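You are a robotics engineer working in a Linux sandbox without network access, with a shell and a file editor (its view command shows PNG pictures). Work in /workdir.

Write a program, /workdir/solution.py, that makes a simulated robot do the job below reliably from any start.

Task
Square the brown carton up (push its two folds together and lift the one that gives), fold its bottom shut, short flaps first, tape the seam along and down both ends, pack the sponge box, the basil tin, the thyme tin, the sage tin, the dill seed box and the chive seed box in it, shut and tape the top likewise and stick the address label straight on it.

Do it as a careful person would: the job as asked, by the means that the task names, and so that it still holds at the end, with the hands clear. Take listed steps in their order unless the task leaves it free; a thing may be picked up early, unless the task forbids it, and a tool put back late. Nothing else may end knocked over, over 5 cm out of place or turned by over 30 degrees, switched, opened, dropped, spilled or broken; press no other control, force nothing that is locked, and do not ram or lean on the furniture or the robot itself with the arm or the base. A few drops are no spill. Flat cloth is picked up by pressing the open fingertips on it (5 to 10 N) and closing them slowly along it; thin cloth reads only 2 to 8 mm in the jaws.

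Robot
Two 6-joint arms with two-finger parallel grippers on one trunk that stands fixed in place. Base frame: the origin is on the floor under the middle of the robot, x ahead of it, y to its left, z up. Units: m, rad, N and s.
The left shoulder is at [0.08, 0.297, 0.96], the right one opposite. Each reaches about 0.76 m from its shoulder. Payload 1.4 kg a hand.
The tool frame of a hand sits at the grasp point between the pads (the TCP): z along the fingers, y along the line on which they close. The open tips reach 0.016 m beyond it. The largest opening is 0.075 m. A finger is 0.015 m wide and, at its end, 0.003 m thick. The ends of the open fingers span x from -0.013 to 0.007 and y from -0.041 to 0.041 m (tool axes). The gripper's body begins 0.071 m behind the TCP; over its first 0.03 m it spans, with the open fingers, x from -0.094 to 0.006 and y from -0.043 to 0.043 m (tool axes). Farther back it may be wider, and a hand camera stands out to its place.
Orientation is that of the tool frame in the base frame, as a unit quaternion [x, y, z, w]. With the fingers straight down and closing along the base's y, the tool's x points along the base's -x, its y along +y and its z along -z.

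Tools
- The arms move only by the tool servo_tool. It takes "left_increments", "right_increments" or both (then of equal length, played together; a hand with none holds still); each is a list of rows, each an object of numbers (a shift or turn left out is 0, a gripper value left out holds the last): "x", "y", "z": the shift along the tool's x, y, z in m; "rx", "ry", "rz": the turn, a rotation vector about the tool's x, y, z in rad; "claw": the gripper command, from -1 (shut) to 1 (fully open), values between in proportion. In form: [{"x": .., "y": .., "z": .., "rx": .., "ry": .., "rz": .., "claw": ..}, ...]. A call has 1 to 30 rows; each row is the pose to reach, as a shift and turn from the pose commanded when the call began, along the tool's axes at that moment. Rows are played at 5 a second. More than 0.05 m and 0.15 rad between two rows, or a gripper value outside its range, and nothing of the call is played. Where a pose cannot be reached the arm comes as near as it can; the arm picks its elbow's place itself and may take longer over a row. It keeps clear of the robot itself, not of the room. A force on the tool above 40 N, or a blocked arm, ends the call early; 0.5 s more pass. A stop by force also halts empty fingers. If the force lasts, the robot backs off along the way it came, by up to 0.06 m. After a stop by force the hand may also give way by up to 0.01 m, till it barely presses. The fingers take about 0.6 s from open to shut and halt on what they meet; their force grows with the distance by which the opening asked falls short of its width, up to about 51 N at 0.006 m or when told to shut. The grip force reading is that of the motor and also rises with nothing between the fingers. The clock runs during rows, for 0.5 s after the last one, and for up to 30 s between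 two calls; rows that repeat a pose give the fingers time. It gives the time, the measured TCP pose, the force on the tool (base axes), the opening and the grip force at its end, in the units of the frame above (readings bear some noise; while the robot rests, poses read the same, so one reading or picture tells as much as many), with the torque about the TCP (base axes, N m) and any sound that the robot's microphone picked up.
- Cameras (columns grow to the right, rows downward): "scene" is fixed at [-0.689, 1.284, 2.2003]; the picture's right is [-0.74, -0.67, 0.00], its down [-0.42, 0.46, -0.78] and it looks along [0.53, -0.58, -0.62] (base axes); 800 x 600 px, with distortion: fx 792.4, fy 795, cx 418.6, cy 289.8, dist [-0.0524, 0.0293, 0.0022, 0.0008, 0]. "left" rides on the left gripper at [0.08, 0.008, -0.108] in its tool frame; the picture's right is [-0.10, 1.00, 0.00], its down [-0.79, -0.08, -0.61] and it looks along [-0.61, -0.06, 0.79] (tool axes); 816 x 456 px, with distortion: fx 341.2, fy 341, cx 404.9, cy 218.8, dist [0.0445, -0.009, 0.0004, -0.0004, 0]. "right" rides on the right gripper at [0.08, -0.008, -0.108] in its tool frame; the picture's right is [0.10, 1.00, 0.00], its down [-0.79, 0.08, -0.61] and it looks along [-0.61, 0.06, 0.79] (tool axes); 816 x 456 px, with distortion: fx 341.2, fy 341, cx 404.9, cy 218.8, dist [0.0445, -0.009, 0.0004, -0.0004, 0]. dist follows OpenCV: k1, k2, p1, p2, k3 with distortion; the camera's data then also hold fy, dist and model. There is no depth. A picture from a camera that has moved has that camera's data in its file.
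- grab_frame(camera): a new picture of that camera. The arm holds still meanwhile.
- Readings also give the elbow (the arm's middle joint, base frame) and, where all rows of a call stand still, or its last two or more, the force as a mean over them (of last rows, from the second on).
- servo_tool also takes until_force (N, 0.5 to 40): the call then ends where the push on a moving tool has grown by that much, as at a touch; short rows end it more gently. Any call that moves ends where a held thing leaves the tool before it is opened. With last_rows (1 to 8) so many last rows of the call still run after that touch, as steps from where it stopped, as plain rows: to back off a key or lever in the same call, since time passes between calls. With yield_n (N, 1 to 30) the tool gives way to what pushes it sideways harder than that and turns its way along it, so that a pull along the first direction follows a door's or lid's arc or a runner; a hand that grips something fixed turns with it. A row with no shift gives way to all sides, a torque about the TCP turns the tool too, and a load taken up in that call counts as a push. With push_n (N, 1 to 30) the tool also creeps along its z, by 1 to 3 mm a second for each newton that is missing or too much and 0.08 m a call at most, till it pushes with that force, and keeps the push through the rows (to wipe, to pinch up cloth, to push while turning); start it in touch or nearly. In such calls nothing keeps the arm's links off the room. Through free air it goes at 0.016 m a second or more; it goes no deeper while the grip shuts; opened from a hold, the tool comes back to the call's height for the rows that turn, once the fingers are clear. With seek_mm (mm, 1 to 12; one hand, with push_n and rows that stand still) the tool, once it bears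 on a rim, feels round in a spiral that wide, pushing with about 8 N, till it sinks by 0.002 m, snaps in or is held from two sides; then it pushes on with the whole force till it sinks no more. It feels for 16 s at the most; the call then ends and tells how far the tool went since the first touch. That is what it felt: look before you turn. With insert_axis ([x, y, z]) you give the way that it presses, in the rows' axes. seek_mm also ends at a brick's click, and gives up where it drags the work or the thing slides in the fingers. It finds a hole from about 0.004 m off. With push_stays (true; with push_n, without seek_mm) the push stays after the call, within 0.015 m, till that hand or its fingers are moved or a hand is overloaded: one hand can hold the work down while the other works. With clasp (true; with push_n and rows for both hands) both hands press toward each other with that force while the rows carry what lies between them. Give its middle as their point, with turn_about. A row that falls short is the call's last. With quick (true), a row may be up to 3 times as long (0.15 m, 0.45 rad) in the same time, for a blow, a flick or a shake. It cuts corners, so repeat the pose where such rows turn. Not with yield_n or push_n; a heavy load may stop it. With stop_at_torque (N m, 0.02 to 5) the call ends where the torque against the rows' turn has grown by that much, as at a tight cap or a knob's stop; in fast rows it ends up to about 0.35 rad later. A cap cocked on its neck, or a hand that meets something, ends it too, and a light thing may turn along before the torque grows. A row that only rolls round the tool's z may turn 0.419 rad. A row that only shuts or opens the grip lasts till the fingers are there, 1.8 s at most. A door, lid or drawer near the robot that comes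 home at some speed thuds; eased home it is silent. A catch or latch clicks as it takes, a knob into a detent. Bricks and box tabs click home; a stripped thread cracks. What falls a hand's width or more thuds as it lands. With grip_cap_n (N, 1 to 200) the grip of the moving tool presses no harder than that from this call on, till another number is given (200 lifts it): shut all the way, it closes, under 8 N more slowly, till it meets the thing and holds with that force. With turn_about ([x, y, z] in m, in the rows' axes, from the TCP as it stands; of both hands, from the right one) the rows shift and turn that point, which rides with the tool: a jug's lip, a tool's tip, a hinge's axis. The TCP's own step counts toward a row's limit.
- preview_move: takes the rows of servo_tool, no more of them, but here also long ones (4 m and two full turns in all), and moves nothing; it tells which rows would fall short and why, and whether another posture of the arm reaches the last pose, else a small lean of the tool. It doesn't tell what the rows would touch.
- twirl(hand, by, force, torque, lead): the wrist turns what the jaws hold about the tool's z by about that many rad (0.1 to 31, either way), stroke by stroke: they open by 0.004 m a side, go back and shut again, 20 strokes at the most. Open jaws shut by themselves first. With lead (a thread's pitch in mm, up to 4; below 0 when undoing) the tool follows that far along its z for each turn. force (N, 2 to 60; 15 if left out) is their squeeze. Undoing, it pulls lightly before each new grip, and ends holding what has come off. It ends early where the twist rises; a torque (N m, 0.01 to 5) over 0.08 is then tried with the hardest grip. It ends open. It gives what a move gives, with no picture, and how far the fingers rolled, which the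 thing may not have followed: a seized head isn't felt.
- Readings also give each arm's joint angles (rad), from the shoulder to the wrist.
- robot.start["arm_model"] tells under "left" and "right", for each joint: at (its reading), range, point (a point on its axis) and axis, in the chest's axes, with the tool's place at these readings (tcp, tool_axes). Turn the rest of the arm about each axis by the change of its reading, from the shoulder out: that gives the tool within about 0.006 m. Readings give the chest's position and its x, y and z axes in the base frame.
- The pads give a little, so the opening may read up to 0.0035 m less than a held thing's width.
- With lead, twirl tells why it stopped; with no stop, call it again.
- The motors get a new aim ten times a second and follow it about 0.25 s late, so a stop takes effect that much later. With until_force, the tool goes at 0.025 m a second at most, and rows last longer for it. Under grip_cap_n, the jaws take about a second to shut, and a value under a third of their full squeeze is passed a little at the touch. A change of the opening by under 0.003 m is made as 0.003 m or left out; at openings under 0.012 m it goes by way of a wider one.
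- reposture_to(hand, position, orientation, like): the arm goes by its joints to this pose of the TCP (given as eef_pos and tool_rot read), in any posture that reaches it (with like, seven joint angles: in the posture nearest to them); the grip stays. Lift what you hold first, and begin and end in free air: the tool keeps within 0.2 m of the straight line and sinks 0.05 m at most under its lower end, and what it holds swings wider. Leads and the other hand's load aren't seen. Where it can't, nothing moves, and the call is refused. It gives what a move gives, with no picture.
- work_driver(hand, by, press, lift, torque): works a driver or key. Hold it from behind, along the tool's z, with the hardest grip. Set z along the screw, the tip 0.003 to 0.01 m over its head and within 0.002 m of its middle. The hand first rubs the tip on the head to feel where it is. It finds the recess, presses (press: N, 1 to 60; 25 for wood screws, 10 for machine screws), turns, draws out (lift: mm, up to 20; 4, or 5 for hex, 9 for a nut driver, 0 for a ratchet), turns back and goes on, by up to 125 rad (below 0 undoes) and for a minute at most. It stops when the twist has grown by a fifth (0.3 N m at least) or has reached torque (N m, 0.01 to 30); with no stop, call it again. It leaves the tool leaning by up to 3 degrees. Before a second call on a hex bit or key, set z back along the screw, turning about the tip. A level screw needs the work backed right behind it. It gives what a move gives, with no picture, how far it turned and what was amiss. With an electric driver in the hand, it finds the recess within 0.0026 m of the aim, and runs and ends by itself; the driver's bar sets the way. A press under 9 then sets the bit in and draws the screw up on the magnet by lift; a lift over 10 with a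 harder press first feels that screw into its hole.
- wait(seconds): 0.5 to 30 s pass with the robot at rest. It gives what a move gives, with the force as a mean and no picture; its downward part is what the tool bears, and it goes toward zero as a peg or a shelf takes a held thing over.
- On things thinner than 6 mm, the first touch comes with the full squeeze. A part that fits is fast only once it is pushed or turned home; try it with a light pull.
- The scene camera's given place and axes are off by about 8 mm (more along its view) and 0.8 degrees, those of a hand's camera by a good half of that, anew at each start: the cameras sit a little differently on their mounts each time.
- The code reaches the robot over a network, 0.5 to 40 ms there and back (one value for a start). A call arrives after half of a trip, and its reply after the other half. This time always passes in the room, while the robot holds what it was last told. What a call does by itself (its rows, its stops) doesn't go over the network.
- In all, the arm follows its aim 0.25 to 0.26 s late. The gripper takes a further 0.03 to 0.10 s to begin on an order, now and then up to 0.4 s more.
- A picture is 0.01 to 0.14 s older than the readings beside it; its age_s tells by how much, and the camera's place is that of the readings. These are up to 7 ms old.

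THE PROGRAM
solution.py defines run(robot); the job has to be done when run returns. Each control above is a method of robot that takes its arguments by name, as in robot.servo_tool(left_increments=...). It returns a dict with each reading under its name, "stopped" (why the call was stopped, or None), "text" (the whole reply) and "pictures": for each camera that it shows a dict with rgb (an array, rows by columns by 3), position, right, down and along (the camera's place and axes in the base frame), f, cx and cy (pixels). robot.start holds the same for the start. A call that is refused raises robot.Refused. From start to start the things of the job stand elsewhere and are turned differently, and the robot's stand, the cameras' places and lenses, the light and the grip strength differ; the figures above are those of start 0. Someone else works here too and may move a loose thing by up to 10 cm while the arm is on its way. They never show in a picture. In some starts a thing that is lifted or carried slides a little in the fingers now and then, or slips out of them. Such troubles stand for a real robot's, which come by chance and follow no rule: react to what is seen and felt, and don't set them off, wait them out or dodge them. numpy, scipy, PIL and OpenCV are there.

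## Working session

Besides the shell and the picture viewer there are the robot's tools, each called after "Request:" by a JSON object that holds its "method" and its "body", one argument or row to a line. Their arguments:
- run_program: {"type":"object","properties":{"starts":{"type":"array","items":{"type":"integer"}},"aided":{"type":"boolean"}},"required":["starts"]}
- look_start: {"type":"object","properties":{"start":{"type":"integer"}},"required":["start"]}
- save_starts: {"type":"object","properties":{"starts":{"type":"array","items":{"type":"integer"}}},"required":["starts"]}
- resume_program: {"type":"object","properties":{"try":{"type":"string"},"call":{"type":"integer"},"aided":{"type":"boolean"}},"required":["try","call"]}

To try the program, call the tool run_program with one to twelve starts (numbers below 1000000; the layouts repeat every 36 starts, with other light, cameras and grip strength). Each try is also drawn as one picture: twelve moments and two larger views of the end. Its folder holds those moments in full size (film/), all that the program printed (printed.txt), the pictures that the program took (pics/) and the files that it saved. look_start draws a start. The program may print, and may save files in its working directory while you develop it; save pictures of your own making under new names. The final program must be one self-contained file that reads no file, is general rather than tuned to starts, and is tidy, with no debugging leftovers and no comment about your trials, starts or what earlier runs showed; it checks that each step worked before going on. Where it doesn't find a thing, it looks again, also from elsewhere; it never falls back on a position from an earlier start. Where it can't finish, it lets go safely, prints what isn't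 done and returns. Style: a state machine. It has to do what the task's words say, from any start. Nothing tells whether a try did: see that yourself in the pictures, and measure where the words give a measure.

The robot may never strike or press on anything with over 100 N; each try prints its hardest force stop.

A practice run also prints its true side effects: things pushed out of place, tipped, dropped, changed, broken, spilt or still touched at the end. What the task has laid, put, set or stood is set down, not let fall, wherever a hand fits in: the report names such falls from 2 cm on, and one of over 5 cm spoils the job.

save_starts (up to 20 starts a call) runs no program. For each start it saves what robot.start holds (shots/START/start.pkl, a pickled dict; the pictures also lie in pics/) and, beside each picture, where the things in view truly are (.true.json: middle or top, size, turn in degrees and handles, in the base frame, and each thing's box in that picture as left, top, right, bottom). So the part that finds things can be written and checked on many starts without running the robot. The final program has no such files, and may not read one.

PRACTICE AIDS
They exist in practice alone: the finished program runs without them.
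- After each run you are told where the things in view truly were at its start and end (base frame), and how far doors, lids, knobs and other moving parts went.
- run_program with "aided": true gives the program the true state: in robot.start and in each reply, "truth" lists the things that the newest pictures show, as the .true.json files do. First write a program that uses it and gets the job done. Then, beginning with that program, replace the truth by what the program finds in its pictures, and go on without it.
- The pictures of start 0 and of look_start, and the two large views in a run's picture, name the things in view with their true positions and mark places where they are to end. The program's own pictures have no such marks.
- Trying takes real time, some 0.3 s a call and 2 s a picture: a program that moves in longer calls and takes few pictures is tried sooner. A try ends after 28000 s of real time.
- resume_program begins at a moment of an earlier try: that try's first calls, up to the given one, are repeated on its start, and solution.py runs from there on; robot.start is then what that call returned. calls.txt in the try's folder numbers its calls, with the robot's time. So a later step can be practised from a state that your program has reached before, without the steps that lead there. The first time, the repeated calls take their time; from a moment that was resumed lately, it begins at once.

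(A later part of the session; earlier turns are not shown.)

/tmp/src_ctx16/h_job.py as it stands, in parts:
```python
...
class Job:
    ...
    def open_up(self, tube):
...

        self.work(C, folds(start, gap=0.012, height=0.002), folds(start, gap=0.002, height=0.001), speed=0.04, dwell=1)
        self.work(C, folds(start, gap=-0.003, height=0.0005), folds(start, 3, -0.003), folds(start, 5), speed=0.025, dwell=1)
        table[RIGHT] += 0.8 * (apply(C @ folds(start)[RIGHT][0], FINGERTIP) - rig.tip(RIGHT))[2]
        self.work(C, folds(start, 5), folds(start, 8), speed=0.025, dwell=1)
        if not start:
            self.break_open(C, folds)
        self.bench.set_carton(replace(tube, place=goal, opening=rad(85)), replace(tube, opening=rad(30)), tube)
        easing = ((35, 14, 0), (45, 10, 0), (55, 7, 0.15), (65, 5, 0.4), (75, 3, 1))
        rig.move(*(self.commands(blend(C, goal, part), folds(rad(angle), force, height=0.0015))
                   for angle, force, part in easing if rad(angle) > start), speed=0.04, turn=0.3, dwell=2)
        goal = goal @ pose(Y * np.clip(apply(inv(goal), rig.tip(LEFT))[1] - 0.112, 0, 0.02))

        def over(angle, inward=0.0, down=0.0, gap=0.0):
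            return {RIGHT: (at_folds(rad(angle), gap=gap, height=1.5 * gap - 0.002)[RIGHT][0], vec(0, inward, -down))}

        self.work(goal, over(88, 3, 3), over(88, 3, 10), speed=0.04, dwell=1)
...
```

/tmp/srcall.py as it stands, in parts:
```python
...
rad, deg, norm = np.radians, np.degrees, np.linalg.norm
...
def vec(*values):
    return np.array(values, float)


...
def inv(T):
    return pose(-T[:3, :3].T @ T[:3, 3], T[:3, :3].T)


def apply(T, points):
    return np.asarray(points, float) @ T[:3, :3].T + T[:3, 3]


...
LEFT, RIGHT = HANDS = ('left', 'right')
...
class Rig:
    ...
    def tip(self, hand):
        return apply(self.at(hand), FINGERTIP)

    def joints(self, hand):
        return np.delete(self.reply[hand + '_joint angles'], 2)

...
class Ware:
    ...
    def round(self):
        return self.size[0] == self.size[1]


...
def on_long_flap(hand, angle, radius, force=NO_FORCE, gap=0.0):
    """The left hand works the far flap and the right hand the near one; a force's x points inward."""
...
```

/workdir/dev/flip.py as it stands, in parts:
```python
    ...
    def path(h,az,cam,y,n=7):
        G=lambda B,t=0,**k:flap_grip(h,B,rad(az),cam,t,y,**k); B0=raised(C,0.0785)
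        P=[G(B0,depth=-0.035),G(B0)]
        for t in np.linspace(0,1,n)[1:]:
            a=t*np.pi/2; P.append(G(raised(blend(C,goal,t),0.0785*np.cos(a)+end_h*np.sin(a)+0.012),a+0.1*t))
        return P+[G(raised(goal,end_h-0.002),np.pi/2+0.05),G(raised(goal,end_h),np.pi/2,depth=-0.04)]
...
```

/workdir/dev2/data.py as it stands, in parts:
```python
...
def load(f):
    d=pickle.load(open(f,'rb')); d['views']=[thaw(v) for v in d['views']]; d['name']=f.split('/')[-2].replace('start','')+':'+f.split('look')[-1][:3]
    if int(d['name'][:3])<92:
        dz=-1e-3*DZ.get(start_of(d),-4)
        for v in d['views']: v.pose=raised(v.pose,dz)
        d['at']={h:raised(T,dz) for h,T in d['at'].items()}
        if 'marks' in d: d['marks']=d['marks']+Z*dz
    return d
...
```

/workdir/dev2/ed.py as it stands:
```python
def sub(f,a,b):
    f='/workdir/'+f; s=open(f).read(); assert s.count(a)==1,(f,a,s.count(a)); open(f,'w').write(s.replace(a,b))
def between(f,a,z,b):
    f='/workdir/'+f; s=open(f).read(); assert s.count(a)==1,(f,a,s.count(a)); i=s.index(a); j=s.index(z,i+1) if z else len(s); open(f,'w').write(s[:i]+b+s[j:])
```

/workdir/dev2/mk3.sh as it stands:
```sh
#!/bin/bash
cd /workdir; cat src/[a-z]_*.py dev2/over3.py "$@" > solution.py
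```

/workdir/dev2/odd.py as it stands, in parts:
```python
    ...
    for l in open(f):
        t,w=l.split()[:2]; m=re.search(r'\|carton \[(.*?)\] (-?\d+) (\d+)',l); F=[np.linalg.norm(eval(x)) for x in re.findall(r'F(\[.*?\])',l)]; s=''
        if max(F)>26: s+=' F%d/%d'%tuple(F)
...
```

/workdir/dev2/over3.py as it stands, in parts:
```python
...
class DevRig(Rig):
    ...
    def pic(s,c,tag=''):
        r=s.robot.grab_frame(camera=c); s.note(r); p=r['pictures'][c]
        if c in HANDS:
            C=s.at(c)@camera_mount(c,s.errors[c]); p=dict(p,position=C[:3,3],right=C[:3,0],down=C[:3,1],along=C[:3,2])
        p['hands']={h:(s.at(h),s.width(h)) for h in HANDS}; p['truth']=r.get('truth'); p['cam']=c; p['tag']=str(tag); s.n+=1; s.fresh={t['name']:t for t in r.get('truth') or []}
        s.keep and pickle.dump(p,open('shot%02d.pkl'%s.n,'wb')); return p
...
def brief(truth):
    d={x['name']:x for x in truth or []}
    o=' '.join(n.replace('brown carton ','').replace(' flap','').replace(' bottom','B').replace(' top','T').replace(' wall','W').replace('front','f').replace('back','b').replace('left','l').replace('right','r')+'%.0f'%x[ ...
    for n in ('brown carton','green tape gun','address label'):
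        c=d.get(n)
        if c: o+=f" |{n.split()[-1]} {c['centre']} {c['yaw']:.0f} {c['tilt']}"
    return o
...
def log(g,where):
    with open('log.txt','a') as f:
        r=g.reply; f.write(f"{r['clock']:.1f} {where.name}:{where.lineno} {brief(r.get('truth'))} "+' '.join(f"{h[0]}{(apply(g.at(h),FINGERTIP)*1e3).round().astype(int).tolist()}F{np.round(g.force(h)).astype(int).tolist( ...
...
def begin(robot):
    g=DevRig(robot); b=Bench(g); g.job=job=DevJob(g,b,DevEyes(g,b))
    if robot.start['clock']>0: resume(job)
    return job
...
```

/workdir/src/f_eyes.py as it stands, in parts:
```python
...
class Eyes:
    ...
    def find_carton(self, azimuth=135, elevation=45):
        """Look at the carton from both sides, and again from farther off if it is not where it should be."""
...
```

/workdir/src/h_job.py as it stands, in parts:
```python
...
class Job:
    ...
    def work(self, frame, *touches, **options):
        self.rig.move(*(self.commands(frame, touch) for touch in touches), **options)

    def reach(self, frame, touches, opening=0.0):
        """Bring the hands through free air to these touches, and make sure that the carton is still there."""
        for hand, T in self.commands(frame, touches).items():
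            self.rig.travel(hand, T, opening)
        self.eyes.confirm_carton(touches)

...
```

```bash
cd /workdir; sort -n /tmp/mem.txt | tail -1; cat dev2/an.py; python3 dev2/an.py 100 | cut -c1-230
```

```text
3030
import sys,re,glob
for run in sys.argv[1:]:
  for f in sorted(glob.glob(f'/workdir/runs/{run}*/log.txt')):
    print('==',f.split('/')[-2]); seq=[]; sh={}
    for l in open(f):
        t=l.split()[0].split('.')[0]
        if 'STOP' in l or 'out of reach,' in l: print('  ',t,l.split()[1],re.sub(r' \(the readings.*|approached as far as the arm can|: the force on the tool passed its limit at','',re.search(r'(STOP|out of reach).*',l).group(0))[:130])
        if ' # ' not in l: continue
        l=l.strip(); w=l.split(); kind=w[2]
        if kind=='STATE': seq.append(w[3]+w[4]); continue
        if kind=='TROUBLE': print('  ',l); continue
        n=int(w[3][1:]); s=float(w[5]); sh.setdefault(kind,[]).append(s)
        get=lambda key:(lambda m:[int(x) for x in m.group(1).split(',')] if m else [0,0,0])(re.search(key+r' \[([-\d, ]+)\]',l))
        e,mv=get('ERR'),get('(?:moved|vs guess)'); odd=max(map(abs,e[:2]))>6 or (e[2:] or [0])[0]**2>9 or max(map(abs,mv[:2]))>25 or abs(mv[2])>12 or 'TROUBLE' in l or 'bare True' in l
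        odd|=kind in ('gun','ware') and n>1 or kind in('carton','ends') and n>2
        if kind in ('hold','hanging'): print('  ',t,kind,s,' '.join(w[8:]))
        elif kind=='ends' and not odd: print('  ',t,'ends',l[l.index('bare'):].replace(' ','').replace('0.','.'))
        elif odd: print('  ',t,re.sub(r'cpu \d+ |dz -?\d+ |share ','',' '.join(w[2:])).replace('. ',' ').replace('  ',' ')[:170])
    print('  ',' '.join(s for s in seq if s[-1] not in '01'),'| min share',{k:min(v) for k,v in sh.items() if k not in('confirm','survey','hold','hanging')})
== 100_start0
   283 carton n2 0.59 TUBE [ 0.473 -0.072] yaw -10 open 86 [-0 -0 -0 0.] vs guess [6, 50, 0] ERR [-3, -1, -1] 86 [0 0 0 0.]
   542 hold 0.61 [-1.9 -7.5 4.4 -1. ]
   700 ends bareFalse[.18,.5,.2,.71,.75,.79]
   1203 carton n2 0.43 UPRIGHT [ 0.337 -0.171] yaw 24 open 87 [-5 1 0 1.] vs guess [-38, 9, 15] ERR [-4, -1, 0] 87 [-1 1 -1 0.]
   1495 hold 0.49 [-2.3 -4.6 0.1 -1.2]
   1642 ends bareFalse[.32,.42,.66,.88,.81,.8]
   1706 hanging 0.66 [ 1.6 -0.8 -0.4 6.9 47.7]
   fold_long2 | min share {'carton': 0.41, 'gun': 0.53, 'ends': 0.57, 'wares': 0.53, 'ware': 0.47, 'label': 0.81}
== 100_start2
   615 hold 0.54 [-3.3 -2.5 -0.5 -1. ]
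   763 ends bareFalse[.25,.32,.43,.78,.76,.77]
   904 ware n1 0.44 sponge box moved [-8, 3, 0] ERR [-8, 1] -0
   1444 hold 0.49 [-4.4 -2.3 -0.4 -0.1]
   1595 ends bareFalse[.39,.4,.51,.84,.8,.83]
   1609 gun n1 0.59 moved [7, 0, 0] ERR [9, 4, 0]
   1663 hanging 0.67 [ 6. 0.6 0.7 4.6 47.2]
    | min share {'carton': 0.39, 'gun': 0.52, 'ends': 0.61, 'wares': 0.55, 'ware': 0.37, 'label': 0.81}
== 100_start3
   311 carton n4 0.48 TUBE [0.496 0.115] yaw -10 open 47 [-0 -0 -0 0.] vs guess [5, 175, -2] ERR [-3, -1, 0] 47 [0 0 0 0.]
   373 carton n2 0.48 TUBE [0.489 0.004] yaw -11 open 86 [-0 -0 -0 0.] vs guess [9, 54, -1] ERR [-2, -2, 0] 86 [0 0 0 0.]
   659 carton n4 0.49 BOTTOM_UP [0.394 0.067] yaw 53 open 88 [11 93 54 93.] vs guess [-38, 51, 41] ERR [-2, 0, -1] 87 [10 93 53 92.]
   863 hold 0.57 [-2.6 0. 1.5 0.8]
   1025 ends bareFalse[.34,.29,.19,.79,.79,.83]
   1426 ware n1 0.73 dill seed box moved [-10, -1, -2] ERR [-8, -3] -0
   1431 ware n1 0.75 dill seed box moved [-2, 0, 0] ERR [-9, -3] -1
   1490 ware n1 0.61 chive seed box moved [0, 3, 1] ERR [0, 8] 0
   2197 carton n2 0.54 UPRIGHT [ 0.428 -0.04 ] yaw 9 open 88 [-4 79 4 95.] vs guess [-1, 0, 0] ERR [-7, 1, 0] 88 [-1 79 -2 95.]
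   2244 confirm n2 0.00 TROUBLE
   2244.4 # TROUBLE the carton has been moved
   2314 confirm n2 0.00 TROUBLE
   2314.2 # TROUBLE the carton has been moved
   2502 confirm n2 0.00 TROUBLE
   2502.3 # TROUBLE the carton has been moved
   2551 confirm n2 0.00 TROUBLE
   2551.0 # TROUBLE the carton has been moved
   2667 carton n2 0.53 UPRIGHT [ 0.485 -0.057] yaw 27 open 90 [ 5 76 15 94.] vs guess [43, -21, 18] ERR [-3, 0, 0] 90 [nan 78 11 94.]
   2749 confirm n2 0.00 TROUBLE
   2749.1 # TROUBLE the carton has been moved
   2821 confirm n2 0.00 TROUBLE
   2821.3 # TROUBLE the carton has been moved
   2860 gun n1 0.64 moved [3, 1, 0] ERR [7, 6, 0]
   square2 fold_long2 fold_short2 fold_short3 fold_short4 fold_short5 fold_short6 fold_short7 fold_long2 fold_long3 fold_long4 fold_long5 fold_long6 fold_long7 return_gun8 | min share {'carton': 0.43, 'gun': 0.5, 'ends': 0.53, 'wa
== 100_start5
   311 carton n4 0.52 TUBE [0.531 0.229] yaw -16 open 44 [-0 -0 0 0.] vs guess [0, 190, -1] ERR [-3, -2, 0] 43 [0 0 0 0.]
   387 carton n4 0.71 TUBE [0.481 0.088] yaw -15 open 14 [-0 -0 0 0.] vs guess [-19, 28, -15] ERR [-4, -1, 0] 14 [0 0 0 0.]
   795 hold 0.51 [-3.8 -2.1 0.5 -0.6]
   947 ends bareFalse[.55,.44,.42,.8,.85,.81]
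   1670 hold 0.46 [-1.6 -3.2 -0.4 -0. ]
   1817 ends bareFalse[.36,.43,.9,.89,.87,.8]
   1883 hanging 0.66 [ 4.1 4.3 0.6 9. 47. ]
   square2 square3 fold_long2 | min share {'carton': 0.42, 'gun': 0.61, 'ends': 0.6, 'wares': 0.66, 'ware': 0.54, 'label': 0.75}
== 100_start6
   268 carton n4 0.53 TUBE [0.438 0.123] yaw -1 open 20 [-0 -0 -0 -0.] vs guess [7, 117, -3] ERR [-3, -1, -1] 19 [0 0 0 0.]
   340 carton n4 0.57 TUBE [0.447 0.151] yaw -3 open 47 [-0 -0 -0 0.] vs guess [8, 148, -2] ERR [-2, 1, 0] 47 [0 0 0 0.]
   764 hold 0.45 [-3.9 -2.5 -0.3 -0. ]
   916 ends bareFalse[.47,.29,.46,.72,.78,.8]
   1204 pick:2254 STOP stopped in row 3 (left hand): the held thing left the tool; the commanded pose is now the measured one
   1204.0 # TROUBLE what was held slipped from the fingers
   1284 ware n1 0.66 dill seed box moved [-8, -10, -90] ERR [-1, 0] -0
   1670 hold 0.44 [-3.4 -1.1 0. 0.9]
   1817 ends bareFalse[.55,.44,.66,.76,.83,.74]
   1883 hanging 0.64 [ 5.8 7. 2.5 2.1 47.2]
   square2 square3 fold_short2 | min share {'carton': 0.4, 'gun': 0.46, 'ends': 0.52, 'wares': 0.48, 'ware': 0.43, 'label': 0.79}
== 100_start8
   256.8 # TROUBLE the folds did not give
   269 carton n2 0.63 TUBE [ 0.406 -0.005] yaw -17 open 2 [-0 -0 -0 0.] vs guess [-1, -33, -1] ERR [-4, 0, 0] 2 [0 0 0 0.]
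   386 carton n4 0.52 TUBE [0.449 0.146] yaw -12 open 29 [-0 -0 -0 0.] vs guess [7, 253, -2] ERR [-2, -1, 1] 28 [0 0 0 0.]
   405 feel_table:1921 STOP stopped in row 9 (left hand) 40 N
   405.9 # TROUBLE a hand met something
   878 carton n2 0.51 BOTTOM_UP [ 0.411 -0.079] yaw 13 open 87 [ -2 100 52 104.] vs guess [33, 4, 1] ERR [1, 0, 0] 87 [ 0 92 52 92.]
   976 carton n4 0.48 BOTTOM_UP [ 0.421 -0.012] yaw 35 open 88 [ 2 100 57 104.] vs guess [55, 68, 25] ERR [-1, 0, -1] 88 [ 1 92 52 92.]
   1082 carton n4 0.52 BOTTOM_UP [0.443 0.003] yaw 37 open 88 [ 4 100 55 104.] vs guess [74, 80, 27] ERR [-1, 1, -1] 87 [ 1 92 52 91.]
   1172 carton n2 0.49 BOTTOM_UP [ 0.358 -0.076] yaw 27 open 88 [ 0 100 53 104.] vs guess [-24, 18, 17] ERR [0, 0, 0] 88 [ 1 92 52 91.]
   1344 hold 0.56 [ 1.5 -5. 0.1 -0.1]
   1496 ends bareFalse[.27,.35,.4,.82,.8,.83]
   1706 ware n2 0.38 basil tin moved [-42, -2, 0] ERR [-1, -3] 0
   2243 hold 0.52 [-2.8 -4. -0.4 0.2]
   2390 ends bareFalse[nan,nan,nan,.81,.84,.76]
   2455 hanging 0.66 [ 4.1 2. 0. 6.1 47.4]
   square2 square3 square4 fold_long2 fold_long3 fold_long4 fold_long5 fold_long6 fold_long7 | min share {'carton': 0.38, 'gun': 0.48, 'ends': 0.57, 'wares': 0.38, 'ware': 0.38, 'label': 0.83}
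```

```bash
cd /workdir; for s in 0 2 3 5 6 8; do echo == $s; grep "open_up\|break_open" runs/100_start$s/log.txt | sed -E 's/, /,/g; s/bW[0-9]+ //; s/rW[0-9]+ //; s/\|carton //; s/ \|(gun|label)[^l]*[0-9] / /; s/w0//g; s/open_up://; s/break_open://' | grep -A3 " 1963 \| 1966 \| 1967 " | grep -v "^--" | head -12| cut -c1-130; done; grep -n "easing = " solution.py; grep -n "def at_folds" -B1 -A18 src/g_touches.py
```

```text
== 0
247.8 1963 bB0 lB0 lT0 lW26 rB-0 [0.485,0.01,0.742] -100 0 l[488,115,739]F[-1,17,2] r[430,-226,805]F[-3,-17,4]
253.0 1943 fB0 lB0 lT0 lW82 rB-0 [0.46,-0.127,0.746] -101 2 l[468,-16,745]F[-6,6,0] r[422,-262,889]F[-4,1,0]
254.9 1950 fB0 lB0 lT0 lW94 rB-0 [0.46,-0.127,0.746] -101 3 l[468,-16,745]F[-6,4,0] r[427,-231,891]F[1,-1,8]
261.1 1951 bB0 bT0 fB0 rB-0 [0.46,-0.127,0.742] -101 0 l[509,230,938]F[1,0,-1] r[428,-231,891]F[1,-2,8]
== 2
256.5 1963 lB0 lT0 lW26 rB-0 [0.427,0.096,0.742] -99 0 l[431,202,738]F[1,20,8] r[379,-141,807]F[-2,-16,4]
261.3 1943 fB0 lB0 lT0 lW80 rB-0 [0.402,-0.037,0.745] -101 2 l[409,75,742]F[0,4,-1] r[365,-173,888]F[0,0,1]
263.3 1950 fB0 lB0 lT0 lW92 rB-0 [0.401,-0.038,0.745] -101 2 l[409,74,742]F[0,3,-2] r[370,-146,889]F[-4,-1,9]
267.5 1951 bB0 bT0 fB0 rB-0 [0.401,-0.038,0.742] -101 0 |label [0.376,-0.447,0.824] -91 0 l[451,317,941]F[-6,-1,-1] r[370,-146,889
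== 3
249.2 1963 fB0 lB0 lT0 lW26 rB-0 [0.49,0.064,0.742] -98 0 l[487,170,740]F[-3,17,1] r[446,-173,806]F[-2,-16,3]
254.0 1943 fB0 lB0 lT0 lW82 rB-0 [0.468,-0.062,0.746] -100 2 l[471,48,746]F[-5,4,1] r[434,-200,889]F[1,-2,0]
255.9 1950 fB0 lB0 lT0 lW94 rB-0 [0.467,-0.064,0.746] -100 2 l[471,47,746]F[-5,4,0] r[438,-171,890]F[-4,-2,7]
262.2 1951 bB0 bT0 fB0 rB-0 [0.467,-0.063,0.742] -100 0 |label [0.5,-0.455,0.824] -86 0 l[505,294,941]F[6,1,2] r[438,-171,890]F[-3
== 5
255.6 1963 bB0 lB0 lT0 lW26 rB-0 [0.519,0.166,0.743] -104 1 l[530,269,738]F[-1,15,4] r[449,-65,806]F[-4,-18,3]
260.4 1943 fB0 lB0 lT0 lW80 rB-0 [0.484,0.043,0.744] -105 1 l[499,152,740]F[8,3,-4] r[438,-91,889]F[3,-1,3]
262.5 1950 fB0 lB0 lT0 lW92 rB-0 [0.483,0.042,0.744] -105 1 l[499,151,740]F[5,3,-3] r[445,-64,890]F[1,-2,9]
266.8 1951 bB0 bT0 fB0 fT0 rB-0 [0.483,0.042,0.742] -105 0 l[563,389,941]F[-9,-4,-3] r[445,-64,890]F[2,-1,9]
== 6
222.1 1963 bB0 lB0 lT0 lW26 rB-0 [0.439,0.127,0.743] -87 0 l[417,232,740]F[-6,16,3] r[433,-114,804]F[1,-17,4]
226.9 1943 bB0 fB0 lB0 lT0 lW55 rB0 [0.445,0.0,0.779] -87 15 l[421,107,745]F[-4,3,0] r[430,-141,885]F[3,-1,-1]
228.8 1950 bB0 fB0 lB0 lT0 lW57 rB0 [0.447,0.007,0.783] -86 19 l[423,112,742]F[-4,2,-1] r[428,-120,881]F[-1,-2,2]
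233.0 1951 bB0 bT0 rB-0 [0.441,0.124,0.742] -90 0 l[411,358,941]F[-4,-1,-1] r[428,-120,880]F[0,-1,2]
== 8
252.4 1963 fB0 lB0 lT0 lW2 rB-0 [0.42,0.029,0.759] -107 8 l[436,131,739]F[10,15,2] r[339,-210,804]F[-2,-19,2]
256.8 1965 bB0 bT0 lB0 lW2 rB0 [0.41,-0.006,0.742] -107 0 l[440,148,749]F[0,0,-3] r[332,-233,757]F[3,2,-2]
311.3 1928 bB0 fB0 fT0 lB0 lT0 lW2 [0.391,0.016,0.742] -99 0 l[399,139,792]F[-3,1,1] r[279,-188,888]F[-1,1,2]w75
316.3 1928 bB0 fB0 lB0 lT0 lW2 [0.391,0.016,0.742] -99 0 l[400,139,792]F[-2,1,0] r[335,-251,797]F[-2,-1,0]
331.0 1963 bB0 lB0 lT0 lW26 rB0 [0.395,0.017,0.743] -99 1 l[398,123,740]F[4,14,0] r[344,-220,806]F[-2,-16,3]
336.0 1943 fB0 lB0 lT0 lW82 rB0 [0.401,-0.108,0.747] -101 3 l[409,2,746]F[-4,4,1] r[361,-244,889]F[-2,0,1]
337.9 1950 fB0 lB0 lT0 lW94 rB0 [0.401,-0.108,0.748] -101 3 l[409,2,746]F[-3,4,0] r[367,-214,890]F[-2,-1,9]
342.1 1951 bB0 bT0 fB0 rB0 [0.401,-0.108,0.742] -101 0 l[451,247,940]F[-5,-1,-2] r[367,-214,890]F[-1,-2,9]
1942:        easing = ((35, 15, 0), (45, 12, 0), (55, 9, 0.15), (65, 6.5, 0.4), (75, 4.5, 1))
20-
21:def at_folds(angle, force=0.0, gap=0.0, height=0.0):
22-    """The left hand stops one fold of the flat carton while the right one lifts the other by an angle.
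23-
24-    At first the fingers stand nearly upright and push level with the creases, or they would slip over the folds or wedge them shut."""
25-    stop = vec(-0.01, 0.112 + gap, 0.001)
26-    fold = vec(-0.01, -0.11 - gap - 0.152 * np.cos(angle), 0.152 * np.sin(max(angle, rad(2))) + 0.0017)
27-    push, seat = unit(stop - fold) * force, -Z * (2.5 + force / 5) * (height == 0)
28-    left, right = (np.interp(deg(angle), (25, 50), leans) for leans in ((0.3, 0.5), (0.15, 0.6)))
29-    return {LEFT: (fingertip(stop + Z * height, leaning(LEFT, left, -0.15)), seat - push),
30-            RIGHT: (fingertip(fold + Z * height, leaning(RIGHT, right, -0.15)), push)}
31-
32-
33-def rising(lying, goal, angle, lift=0.0):
34-    """The middle of the open tube on its way from lying to standing, with z toward its bottom flaps."""
35-    height = WALL * np.cos(angle) + (HEIGHT / 2 + FLAP) * np.sin(angle) + lift
36-    return raised(blend(lying, goal, angle / (np.pi / 2)), height) @ pose(R=Ry(angle - np.pi / 2))
37-
38-
39-def on_flap(hand, slant, tilt=0.0, drop=0.0, depth=0.028):
```

```bash
cd /workdir; for s in 0 2 3 5 8 6; do echo == $s; grep "open_up\|break_open" runs/100_start$s/log.txt | sed -E 's/, /,/g; s/bW[0-9]+ //; s/rW[0-9]+ //; s/[a-z][BT]-?[0-9]+ //g; s/\|carton //; s/ \|(gun|label) \[[^]]*\] -?[0-9]+ [0-9]+//g; s/w0//g; s/open_up://; s/break_open://' | grep " 195[0-3] " | cut -c1-130; done; grep -h "open_up" runs/099_start[148]/log.txt | sed -E 's/, /,/g; s/bW[0-9]+ //; s/rW[0-9]+ //; s/[a-z][BT]-?[0-9]+ //g; s/\|carton //; s/ \|(gun|label) \[[^]]*\] -?[0-9]+ [0-9]+//g; s/w0//g; s/open_up://; s/break_open://' | grep " 1924 \| 193[1-4] "
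```

```text
== 0
254.9 1950 lW94 [0.46,-0.127,0.746] -101 3 l[468,-16,745]F[-6,4,0] r[427,-231,891]F[1,-1,8]
261.1 1951 [0.46,-0.127,0.742] -101 0 l[509,230,938]F[1,0,-1] r[428,-231,891]F[1,-2,8]
267.5 1952 [0.477,-0.075,0.742] -98 0 l[510,230,938]F[2,0,0] r[460,-84,840]F[-2,-9,24]
273.0 1953 lW86 [0.476,-0.071,0.742] -99 0 l[510,230,939]F[1,0,0] r[416,-296,929]F[-1,2,-2]
== 2
263.3 1950 lW92 [0.401,-0.038,0.745] -101 2 l[409,74,742]F[0,3,-2] r[370,-146,889]F[-4,-1,9]
267.5 1951 [0.401,-0.038,0.742] -101 0 l[451,317,941]F[-6,-1,-1] r[370,-146,889]F[-3,-1,9]
273.8 1952 [0.414,0.01,0.742] -102 0 l[451,318,941]F[-2,-1,0] r[396,9,843]F[-3,-8,24]
279.4 1953 [0.407,-0.019,0.742] -100 0 l[451,318,941]F[-1,0,0] r[359,-209,930]F[0,0,-2]
== 3
255.9 1950 lW94 [0.467,-0.064,0.746] -100 2 l[471,47,746]F[-5,4,0] r[438,-171,890]F[-4,-2,7]
262.2 1951 [0.467,-0.063,0.742] -100 0 l[505,294,941]F[6,1,2] r[438,-171,890]F[-3,-1,8]
268.6 1952 lW66 [0.499,0.115,0.742] -100 0 l[505,293,941]F[3,0,0] r[456,-42,810]F[-3,-2,1]
274.2 1953 lW47 [0.499,0.115,0.742] -100 0 l[505,293,941]F[2,-1,0] r[431,-236,927]F[1,1,-2]
345.7 1950 lW94 [0.472,-0.058,0.742] -100 0 l[479,56,752]F[-5,5,0] r[441,-157,891]F[3,0,10]
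351.8 1951 [0.472,-0.058,0.742] -100 0 l[521,301,940]F[2,0,1] r[441,-157,891]F[1,0,10]
358.2 1952 [0.49,-0.003,0.742] -100 0 l[521,301,940]F[2,-1,0] r[472,-8,844]F[-3,-8,25]
363.8 1953 lW86 [0.491,0.005,0.742] -101 0 l[521,301,940]F[2,0,0] r[428,-224,930]F[1,1,-3]
== 5
262.5 1950 lW92 [0.483,0.042,0.744] -105 1 l[499,151,740]F[5,3,-3] r[445,-64,890]F[1,-2,9]
266.8 1951 [0.483,0.042,0.742] -105 0 l[563,389,941]F[-9,-4,-3] r[445,-64,890]F[2,-1,9]
273.2 1952 lW58 [0.535,0.229,0.742] -106 0 l[564,389,942]F[-6,-1,-1] r[474,60,808]F[-5,-4,1]
278.8 1953 lW43 [0.535,0.23,0.742] -106 0 l[564,389,942]F[-4,-1,0] r[429,-126,928]F[4,1,-1]
348.7 1950 lW9 [0.485,0.088,0.742] -105 0 l[490,158,753]F[5,1,-1] r[488,-63,878]F[1,0,1]
352.7 1951 [0.485,0.088,0.742] -105 0 l[491,412,941]F[-8,-4,-2] r[488,-63,878]F[0,-1,0]
359.1 1952 lW14 [0.485,0.088,0.742] -105 0 l[491,412,941]F[-4,-2,-2] r[486,74,806]F[6,3,-1]
364.7 1953 [0.485,0.088,0.742] -105 0 l[491,412,941]F[-3,-2,-1] r[490,-121,930]F[-2,-1,-2]
426.8 1950 lW94 [0.453,0.01,0.745] -90 2 l[441,121,743]F[4,1,-4] r[441,-97,891]F[-2,-2,9]
431.1 1951 [0.453,0.01,0.742] -90 0 l[442,370,940]F[-3,-1,-2] r[441,-97,891]F[-2,-1,9]
437.4 1952 [0.465,0.059,0.742] -87 0 l[442,369,940]F[-1,-1,-1] r[448,54,844]F[-2,-10,24]
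443.0 1953 [0.458,0.033,0.742] -87 0 l[443,369,940]F[-1,-1,0] r[443,-162,928]F[-2,1,-2]
== 8
337.9 1950 lW94 [0.401,-0.108,0.748] -101 3 l[409,2,746]F[-3,4,0] r[367,-214,890]F[-2,-1,9]
342.1 1951 [0.401,-0.108,0.742] -101 0 l[451,247,940]F[-5,-1,-2] r[367,-214,890]F[-1,-2,9]
348.5 1952 lW28 [0.451,0.146,0.742] -103 0 l[450,247,941]F[-2,0,0] r[386,-89,809]F[-2,-3,2]
354.1 1953 lW28 [0.451,0.146,0.742] -103 0 l[450,247,941]F[-2,0,-1] r[357,-277,931]F[0,1,-2]
471.6 1950 lW93 [0.42,-0.059,0.742] -100 0 l[430,55,755]F[-4,4,2] r[392,-160,890]F[-2,-1,9]
475.5 1951 [0.42,-0.059,0.742] -100 0 l[473,301,942]F[-7,-2,-2] r[392,-160,890]F[-1,-1,9]
481.9 1952 lW135 [0.439,-0.004,0.742] -100 0 l[473,301,941]F[-4,-1,-1] r[423,-7,844]F[-1,-9,25]
487.5 1953 lW87 [0.426,-0.037,0.742] -100 0 l[473,301,941]F[-3,0,-1] r[382,-223,931]F[3,1,-1]
== 6
228.8 1950 lW57 [0.447,0.007,0.783] -86 19 l[423,112,742]F[-4,2,-1] r[428,-120,881]F[-1,-2,2]
233.0 1951 [0.441,0.124,0.742] -90 0 l[411,358,941]F[-4,-1,-1] r[428,-120,880]F[0,-1,2]
239.3 1952 lW19 [0.441,0.124,0.742] -90 0 l[411,358,941]F[-3,-1,0] r[420,20,810]F[-2,-1,2]
244.9 1953 [0.441,0.124,0.742] -90 0 l[411,358,941]F[-3,-1,0] r[432,-175,930]F[-2,1,-2]
299.5 1950 lW94 [0.438,-0.004,0.746] -93 2 l[428,108,745]F[-3,3,-1] r[425,-111,890]F[0,-1,10]
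303.6 1951 [0.438,-0.003,0.742] -93 0 l[430,357,941]F[-4,-2,-2] r[425,-111,890]F[0,-1,11]
310.0 1952 lW76 [0.446,0.15,0.742] -94 0 l[430,356,941]F[-1,0,0] r[424,15,809]F[-3,-3,0]
315.6 1953 lW47 [0.448,0.15,0.742] -93 0 l[430,356,941]F[0,-1,0] r[425,-177,929]F[0,0,-2]
373.2 1950 lW93 [0.442,-0.011,0.742] -90 0 l[431,104,751]F[-4,4,2] r[429,-114,890]F[-3,-2,9]
377.1 1951 [0.442,-0.011,0.742] -90 0 l[432,352,940]F[-7,-4,-2] r[429,-114,890]F[-3,-2,10]
383.5 1952 [0.45,0.044,0.742] -90 0 l[433,352,940]F[-3,-1,-1] r[432,40,844]F[-1,-9,26]
389.3 1953 [0.443,0.009,0.742] -90 0 l[433,352,940]F[-2,-1,-1] r[431,-179,932]F[7,0,0]
225.6 1924 lW76 [0.388,-0.095,0.744] -105 1 l[401,15,740]F[4,2,-2] r[339,-237,887]F[-3,-1,2]
227.8 1931 lW90 [0.388,-0.096,0.744] -105 1 l[401,15,740]F[4,2,-2] r[347,-205,891]F[0,-3,10]
231.8 1932 [0.388,-0.095,0.742] -105 0 l[458,250,940]F[-1,0,-2] r[347,-205,891]F[1,-2,9]
238.2 1933 [0.403,-0.051,0.742] -106 0 l[458,250,940]F[-3,-1,-1] r[384,-53,842]F[-4,-8,25]
243.7 1934 [0.391,-0.085,0.742] -104 0 l[458,250,940]F[-2,0,0] r[332,-268,929]F[0,1,-2]
223.6 1924 lW78 [0.47,-0.004,0.744] -77 1 l[421,100,742]F[-6,5,1] r[489,-148,886]F[6,-2,5]
225.7 1931 lW91 [0.47,-0.004,0.744] -77 1 l[421,100,742]F[-3,4,1] r[481,-116,889]F[4,-1,10]
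229.7 1932 [0.47,-0.004,0.742] -77 0 l[356,334,940]F[-1,-1,-2] r[481,-116,889]F[5,-2,9]
236.1 1933 [0.463,0.031,0.742] -78 0 l[356,334,940]F[-1,0,-1] r[441,25,843]F[1,-10,26]
241.9 1934 [0.464,0.009,0.742] -77 0 l[356,334,941]F[0,0,0] r[498,-178,930]F[9,0,1]
257.4 1924 lW76 [0.4,-0.09,0.745] -101 1 l[407,20,742]F[-2,4,0] r[362,-235,887]F[-2,-1,0]
259.5 1931 lW90 [0.4,-0.09,0.745] -101 2 l[407,20,742]F[-2,4,-1] r[368,-203,891]F[-1,-2,9]
263.5 1932 [0.4,-0.09,0.742] -101 0 l[451,260,940]F[-6,-1,-2] r[368,-203,891]F[-1,-1,9]
269.9 1933 [0.413,-0.048,0.742] -101 0 l[451,260,941]F[-3,0,-2] r[395,-49,841]F[-3,-10,26]
275.4 1934 [0.404,-0.077,0.742] -100 0 l[451,260,941]F[-2,-1,-1] r[356,-266,930]F[0,1,-3]
```

```bash
cd /workdir; cat > dev2/lg2.sh <<'EOF'
#!/bin/bash
# lg2.sh RUN from to pattern [keep-regex for flaps] : very compact log
awk -v a=$2 -v b=$3 '$1>=a && $1<=b' /workdir/runs/$1/log.txt | grep -E "$4" | sed -E 's/, /,/g; s/[a-z]W[0-9]+ //g; s/\|carton //; s/ \|(gun|label) \[[^]]*\] -?[0-9]+ [0-9]+//g; s/w0//g; s/0\.([0-9]{2,3})/.\1/g; s/share [0-9.]+ cpu [0-9]+ //' | sed -E "s/[a-z][${5:-X}]-?[0-9]+ //g" | cut -c1-${6:-170}
EOF
chmod +x dev2/lg2.sh; dev2/lg2.sh 100_start8 660 1255 "fold_flap|# carton" T | head -44; grep -n "def on_long_flap" -A12 src/g_touches.py; grep -n "^FOLDING" -A3 src/g_touches.py
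```

```text
664.9 # carton n2 BOTTOM_UP [ .381 -.087] yaw 10 open 88 [ -6. 100.   2. 104.] dz 1 vs guess [-1,-2,-1] ERR [1,0,-1]  87 [-2. 99. -2. 99.] 
674.5 fold_flap:2048 bB-2 fB-2 lB99 rB99 [.305,-.098,.866] -79 90 l[488,-67,950]F[3,-1,2] r[266,-231,1036]F[0,-1,0]w74
684.6 fold_flap:2048 bB-2 fB-2 lB99 rB99 [.305,-.098,.866] -79 90 l[487,-67,948]F[-2,2,0] r[281,-101,980]F[0,-2,2]
687.0 fold_flap:2049 bB-2 fB-2 lB99 rB99 [.305,-.098,.866] -79 90 l[479,-67,945]F[9,-4,0] r[280,-101,980]F[0,-1,1]
691.7 fold_flap:2050 bB2 fB90 lB94 rB92 [.308,-.098,.866] -79 90 l[469,-70,950]F[-6,2,-1] r[353,-91,919]F[0,0,8]
702.6 fold_flap:2052 bB2 fB53 lB94 rB92 [.31,-.096,.866] -79 90 l[488,-66,951]F[-8,4,-3] r[303,-97,997]F[1,0,-3]
707.7 fold_flap:2048 bB2 fB53 lB94 rB92 [.31,-.096,.866] -79 90 l[488,-66,951]F[-5,3,-1] r[281,-101,929]F[-3,-1,-1]
708.9 fold_flap:2048 bB2 fB53 lB94 rB92 [.31,-.096,.866] -79 90 l[488,-66,976]F[-7,2,-2] r[281,-101,929]F[-2,-1,-2]
711.6 fold_flap:2049 bB2 fB53 lB94 rB92 [.31,-.096,.866] -79 90 l[488,-66,976]F[-6,2,-2] r[288,-100,906]F[-3,1,0]
716.7 fold_flap:2050 bB13 fB52 lB92 rB92 [.299,-.096,.858] -77 76 l[441,-75,923]F[9,2,15] r[285,-101,896]F[1,0,-1]
727.8 fold_flap:2052 bB0 fB52 lB92 rB92 [.314,-.093,.866] -79 85 l[466,-71,993]F[-8,3,-3] r[282,-101,931]F[1,0,-3]
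741.7 # carton n2 BOTTOM_UP [ .386 -.075] yaw 15 open 87 [ -1. 100.  54. 104.] dz 2 vs guess [7,11,5] ERR [1,2,0]  87 [ 1. 92. 52. 92.] 
756.1 fold_flap:2048 bB1 fB52 lB92 rB92 [.311,-.093,.866] -75 90 l[288,62,1016]F[0,-1,0]w75 r[286,-99,928]F[1,-1,-1]
759.8 fold_flap:2048 bB1 fB52 lB92 rB92 [.311,-.093,.866] -75 90 l[490,-46,977]F[2,-1,2] r[286,-99,928]F[0,-1,-2]
762.5 fold_flap:2049 bB1 fB52 lB92 rB92 [.311,-.093,.866] -75 90 l[489,-46,976]F[-1,1,0] r[294,-97,906]F[-2,1,2]
767.5 fold_flap:2050 bB8 fB52 lB92 rB92 [.302,-0.1,.86] -70 81 l[444,-55,919]F[7,6,10] r[291,-98,897]F[-4,-2,0]
778.6 fold_flap:2052 bB1 fB52 lB92 rB92 [.315,-.095,.866] -73 90 l[469,-50,994]F[-7,2,-2] r[288,-97,930]F[1,-1,-3]
790.7 # carton n2 BOTTOM_UP [ .38  -.069] yaw 19 open 88 [ -1. 100.  53. 104.] dz 1 vs guess [-4,7,4] ERR [2,-1,-1]  88 [ 2. 92. 52. 92.] 
824.8 # carton n2 BOTTOM_UP [ .379 -.089] yaw 11 open 88 [  0. 100.  55. 104.] dz 4 vs guess [0,1,1] ERR [0,3,0]  87 [ 2. 92. 52. 92.] 
839.0 fold_flap:2048 bB2 fB52 lB92 rB92 [.305,-.103,.866] -79 90 l[281,65,1039]F[1,0,0]w75 r[280,-106,931]F[2,0,0]
844.5 fold_flap:2048 bB2 fB52 lB92 rB92 [.305,-.103,.866] -79 90 l[485,-67,973]F[8,-3,1] r[280,-106,930]F[1,0,0]
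847.0 fold_flap:2049 bB2 fB52 lB92 rB92 [.305,-.103,.866] -79 90 l[485,-67,973]F[6,-4,0] r[286,-105,906]F[-1,-1,2]
852.0 fold_flap:2050 bB13 fB52 lB92 rB92 [.299,-.103,.857] -76 75 l[439,-76,923]F[10,1,15] r[284,-106,896]F[0,-1,0]
863.1 fold_flap:2052 bB-0 fB52 lB92 rB92 [.319,-.097,.865] -76 83 l[465,-70,994]F[-8,3,-3] r[281,-106,930]F[2,-1,-1]
878.1 # carton n2 BOTTOM_UP [ .411 -.079] yaw 13 open 87 [ -2. 100.  52. 104.] dz 1 vs guess [33,4,1] ERR [1,0,0]  87 [ 0. 92. 52. 92.] 
909.7 # carton n2 BOTTOM_UP [ .38  -.089] yaw 10 open 88 [ -0. 100.  54. 104.] dz 4 vs guess [0,1,0] ERR [-1,1,-1]  87 [ 0. 92. 52. 92.] 
920.9 fold_flap:2048 bB0 fB52 lB92 rB92 [.305,-.101,.866] -79 90 l[283,66,1038]F[1,0,0]w75 r[279,-104,932]F[-1,0,2]
924.7 fold_flap:2048 bB0 fB52 lB92 rB92 [.305,-.101,.866] -79 90 l[486,-65,976]F[2,-1,1] r[279,-104,932]F[-1,0,1]
927.2 fold_flap:2049 bB0 fB52 lB92 rB92 [.305,-.101,.866] -79 90 l[486,-65,976]F[-1,0,1] r[287,-103,907]F[0,0,2]
932.4 fold_flap:2050 bB12 fB52 lB92 rB92 [.299,-.101,.858] -76 76 l[441,-76,923]F[7,4,12] r[284,-104,897]F[-2,-2,4]
943.5 fold_flap:2052 bB-0 fB52 lB92 rB92 [.319,-.097,.865] -76 83 l[465,-71,993]F[-8,3,-2] r[281,-103,929]F[1,-1,-2]
976.7 # carton n4 BOTTOM_UP [ .421 -.012] yaw 35 open 88 [  2. 100.  57. 104.] dz 7 vs guess [55,68,25] ERR [-1,0,-1]  88 [ 1. 92. 52. 92.] 
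1014.2 # carton n2 BOTTOM_UP [ .385 -.089] yaw 11 open 88 [ -1. 100.  54. 104.] dz 2 vs guess [5,0,1] ERR [1,0,0]  87 [ 1. 92. 52. 92.] 
1025.7 fold_flap:2048 bB1 fB52 lB92 rB92 [.308,-.101,.866] -79 90 l[281,65,1037]F[1,0,0]w75 r[283,-106,930]F[-2,2,0]
1030.1 fold_flap:2048 bB1 fB52 lB92 rB92 [.308,-.101,.866] -79 90 l[492,-65,976]F[3,0,2] r[283,-106,930]F[-1,1,1]
1032.7 fold_flap:2049 bB1 fB52 lB92 rB92 [.308,-.101,.866] -79 90 l[492,-65,975]F[-4,2,-1] r[291,-103,905]F[-1,0,2]
1037.7 fold_flap:2050 bB15 fB52 lB92 rB91 [.304,-0.1,.857] -76 75 l[445,-76,923]F[10,2,13] r[290,-105,896]F[0,-1,1]
1048.8 fold_flap:2052 bB1 fB52 lB92 rB91 [.325,-.095,.865] -76 82 l[469,-71,993]F[-7,3,-3] r[286,-105,929]F[2,0,-2]
1082.1 # carton n4 BOTTOM_UP [.443 .003] yaw 37 open 88 [  4. 100.  55. 104.] dz 5 vs guess [74,80,27] ERR [-1,1,-1]  87 [ 1. 92. 52. 91.] 
1122.8 # carton n2 BOTTOM_UP [ .385 -.089] yaw 11 open 88 [ -1. 100.  54. 104.] dz 3 vs guess [5,0,1] ERR [1,0,0]  87 [ 1. 92. 52. 91.] 
1135.3 fold_flap:2048 bB1 fB52 lB92 rB91 [.308,-.101,.866] -79 90 l[282,66,1038]F[0,0,0]w75 r[284,-106,930]F[2,1,2]
1141.1 fold_flap:2048 bB1 fB52 lB92 rB91 [.308,-.101,.866] -79 90 l[490,-68,976]F[-2,2,0] r[284,-106,929]F[1,0,2]
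1143.8 fold_flap:2049 bB1 fB52 lB92 rB91 [.308,-.101,.866] -79 90 l[490,-68,976]F[-4,2,-1] r[292,-104,906]F[-2,0,2]
1148.9 fold_flap:2050 bB12 fB52 lB92 rB91 [.303,-.101,.858] -76 76 l[444,-75,922]F[5,5,12] r[288,-105,896]F[-1,-2,2]
72:def on_long_flap(hand, angle, radius, force=NO_FORCE, gap=0.0):
73-    """The left hand works the far flap and the right hand the near one; a force's x points inward."""
74-    side = SIDE[hand]
75-    out, along = vec(side * np.cos(angle), 0, np.sin(angle)), vec(-side * np.sin(angle), 0, np.cos(angle))
76-    p = vec(side * (WALL - BOARD / 2), 0, 0) + along * radius + out * (0.002 + gap)
77-    if hand == LEFT:
78-        R = leaning(hand, rad(45), -angle / 9)
79-    else:
80-        R = leaning(hand, rad(45), angle / 9 - rad(25)) @ Rz(-np.pi / 2)
81-    return fingertip(p, R, (0.007, -side * 0.003, 0.016)), force * vec(-side, 1, 1)
82-
83-
84-def spreading(out, height=0.0, force=0.0):
165:FOLDING_YAWS, TURNING_YAWS, LABELLING_YAWS = (0, 10, 20), (-8, 0, 8), (-10, 0, 10)
166:FOLDING = [on_short_flaps(0, gap=0.02), on_short_flaps(rad(140)),
167-           {hand: on_long_flap(hand, 0, 0.061, gap=0.02) for hand in HANDS},
168-           {hand: on_long_flap(hand, 0, -0.015, gap=0.015) for hand in HANDS}]
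169-TAPING = [on_seam(-0.15, -0.06), on_seam(-0.16, 0.03), on_seam(-0.11, 0.018), on_seam(0.03, 0.012, 26), on_seam(0.125, 0.012, 52),
```

```bash
cd /workdir; for a in "3 548 762 T" "5 584 693 T" "0 1286 1425 B" "2 456 529 T" "6 609 677 T" "0 377 450 T"; do set -- $a; echo == $1; dev2/lg2.sh 100_start$1 $2 $3 "fold_flap:20(49|50)" $4 | cut -d' ' -f3-; done
```

```text
== 3
bB-0 fB-1 lB93 rB92 [.369,.012,.866] -77 90 l[542,48,951]F[-8,2,-1] r[340,10,983]F[-1,-2,1]
bB2 fB90 lB93 rB92 [.366,.011,.866] -77 90 l[528,44,946]F[3,0,1] r[415,20,919]F[-3,0,7]
bB2 fB53 lB93 rB92 [.368,.015,.866] -77 90 l[547,49,974]F[2,-1,1] r[350,7,907]F[1,0,2]
bB22 fB53 lB93 rB92 [.351,.011,.866] -76 90 l[502,44,916]F[8,1,8] r[347,10,898]F[-2,-3,2]
bB10 fB53 lB93 rB92 [.366,.017,.866] -79 90 l[545,51,972]F[5,-1,1] r[346,16,905]F[-2,-2,2]
bB90 fB53 lB93 rB92 [.366,.016,.866] -79 90 l[468,43,916]F[1,4,13] r[359,19,906]F[4,2,0]
== 5
bB-2 fB-2 lB93 rB94 [.308,.122,.866] -91 90 l[485,115,948]F[8,1,2] r[285,125,985]F[0,-1,2]
bB2 fB90 lB93 rB94 [.31,.122,.866] -91 90 l[472,116,948]F[-6,0,0] r[356,117,919]F[-3,-2,8]
bB2 fB53 lB93 rB94 [.311,.124,.866] -91 90 l[493,115,975]F[-6,0,-2] r[292,123,908]F[-1,1,3]
bB18 fB52 lB92 rB94 [.293,.125,.863] -91 89 l[448,122,917]F[5,3,13] r[290,126,902]F[-2,2,1]
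bB8 fB52 lB92 rB94 [.302,.122,.866] -89 90 l[488,126,971]F[5,1,1] r[284,123,907]F[1,0,2]
bB90 fB52 lB92 rB94 [.306,.122,.866] -89 90 l[411,124,916]F[2,5,14] r[298,125,908]F[3,1,0]
== 0
bT-1 fT-1 lT94 rT91 [.456,-.149,.792] -83 90 l[480,-149,877]F[-9,5,0] r[275,-170,909]F[1,-2,0]
bT90 fT2 lT94 rT91 [.456,-.148,.792] -82 90 l[465,-148,876]F[-6,4,0] r[347,-164,847]F[0,0,7]
bT53 fT2 lT94 rT91 [.456,-.148,.792] -82 90 l[483,-146,900]F[-2,1,-1] r[284,-169,833]F[0,0,2]
bT53 fT31 lT94 rT90 [.452,-.155,.792] -85 90 l[442,-157,855]F[7,1,10] r[291,-167,832]F[1,-1,-2]
bT53 fT15 lT93 rT90 [.441,-.141,.792] -79 90 l[470,-137,902]F[-6,4,0] r[271,-173,835]F[0,0,2]
bT53 fT90 lT93 rT91 [.447,-.139,.792] -78 90 l[395,-145,841]F[1,2,12] r[283,-171,833]F[3,-1,-1]
== 2
bB-1 fB-2 lB94 rB90 [.323,-.088,.866] -78 90 l[495,-53,945]F[8,-4,2] r[299,-88,985]F[0,0,2]
bB2 fB90 lB94 rB90 [.326,-.087,.866] -78 90 l[486,-55,947]F[-6,3,-2] r[366,-79,918]F[1,1,8]
bB2 fB52 lB94 rB90 [.329,-.084,.866] -78 90 l[504,-52,974]F[-6,2,-2] r[305,-89,905]F[0,0,2]
bB90 fB52 lB94 rB90 [.324,-.085,.866] -77 90 l[426,-65,913]F[2,0,10] r[317,-85,905]F[3,1,-1]
== 6
bB-1 fB-1 lB94 rB99 [.311,.107,.866] -85 90 l[485,123,949]F[5,0,-1] r[287,109,985]F[0,0,1]
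bB2 fB90 lB94 rB99 [.314,.109,.866] -84 90 l[474,123,949]F[-5,0,-2] r[355,110,918]F[-2,-1,8]
bB2 fB53 lB94 rB99 [.314,.109,.866] -85 90 l[496,124,974]F[-7,-1,-2] r[293,109,906]F[-1,-3,2]
bB91 fB53 lB94 rB99 [.31,.109,.866] -84 90 l[418,120,915]F[3,3,13] r[304,109,904]F[2,3,1]
== 0
bB-1 fB-1 lB97 rB98 [.312,-.093,.866] -79 90 l[483,-59,947]F[8,-2,2] r[287,-94,982]F[2,1,1]
bB2 fB90 lB96 rB96 [.315,-.092,.866] -78 90 l[474,-61,949]F[-8,3,-2] r[356,-84,920]F[2,0,9]
bB2 fB53 lB93 rB94 [.316,-.092,.866] -78 90 l[491,-58,974]F[-4,2,-2] r[293,-96,907]F[-2,1,3]
bB90 fB53 lB92 rB94 [.312,-.093,.866] -78 90 l[418,-72,915]F[2,0,8] r[305,-92,906]F[2,1,0]
```

```bash
cd /workdir; cat > /tmp/e4.py <<'EOF'
import sys; sys.path.insert(0,'dev2')
from ed import *
sub('src/h_job.py',"easing = ((35, 15, 0), (45, 12, 0), (55, 9, 0.15), (65, 6.5, 0.4), (75, 4.5, 1))","easing = ((35, 14, 0), (45, 10, 0), (55, 7, 0.15), (65, 5, 0.4), (75, 3, 1))")
EOF
python3 /tmp/e4.py
cat > dev2/cn.sh <<'EOF'
#!/bin/bash
# cn.sh RUN : call numbers of the state marks
python3 - "$1" <<'PY'
import sys,pickle,re
r='/workdir/runs/'+sys.argv[1]; calls=[(int(l.split()[0]),float(l.split()[1])) for l in open(r+'/calls.txt') if re.match(r'\d+ [\d.]+ s',l)]
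print(' '.join(f"{m['tag'].lower()}@{m['clock']:.0f}={min(calls,key=lambda c:abs(c[1]-m['clock']))[0]}" for m in pickle.load(open(r+'/marks3.pkl','rb'))))
PY
EOF
chmod +x dev2/cn.sh; dev2/cn.sh 100_start8; cat > dev2/y1.py <<'EOF'

def run(robot):
    job=begin(robot); g=job.rig; g.keep=True; job.eyes.find_carton(); B=job.bench.carton.crease
    hand,other,stop=LEFT,RIGHT,-0.015
    def folding(angle, pressed=True):
        radius = 0.061 - angle / 9000
        push = 4.4 * min(1, angle / 12) * vec(np.cos(rad(angle)), 0, -np.sin(rad(angle)) - 0.3) * pressed
        return {hand: on_long_flap(hand, rad(angle), radius, -8 * Z if angle == 90 and pressed else push),
                other: on_long_flap(other, rad(1.6 * push[0]) * (stop > 0), stop, push * X, gap=0.002 * (angle == 90))}
    job.reach(B, {other: on_long_flap(other, 0, max(stop, 0.01), gap=0.022), hand: on_long_flap(hand, 0, 0.061, gap=0.022)})
    job.work(B, {other: on_long_flap(other, 0, stop, gap=0.015)})
    for a in (0,6,12,20,30,45,60):
        job.work(B,folding(a),speed=0.04); 
        if a in (12,30,60): g.pic('scene',a); g.pic(LEFT,a)
        print(a,*[(apply(inv(B),g.tip(h))*1e3).round() for h in HANDS],g.joints(LEFT).round(2),brief(list(g.truth.values())).split('|gun')[0])
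EOF
dev2/mk3.sh dev2/y1.py
```

```text
square@159=100 square@270=130 square@354=162 square@421=182 square@488=203 stand@496=205 stand@545=221 fold_short@545=221 fold_short@665=257 fold_long@665=257 fold_long@742=279 fold_long@791=293 fold_long@878=318 fold_long@977=348 fold_long@1082=379 fold_long@1172=405 fold_long@1252=430 tape@1252=430 check_tape@1448=510 turn@1496=527 turn@1539=540 turn@1578=552 pack@1578=552 pack@1695=593 pack@1750=615 pack@1796=633 pack@1841=652 pack@1888=671 pack@1932=689 fold_short@1932=689 fold_short@2076=729 fold_long@2076=729 fold_long@2160=753 tape@2160=753 check_tape@2344=821 return_gun@2390=838 return_gun@2418=851 label@2418=851 label@2497=883 done@2497=883
```

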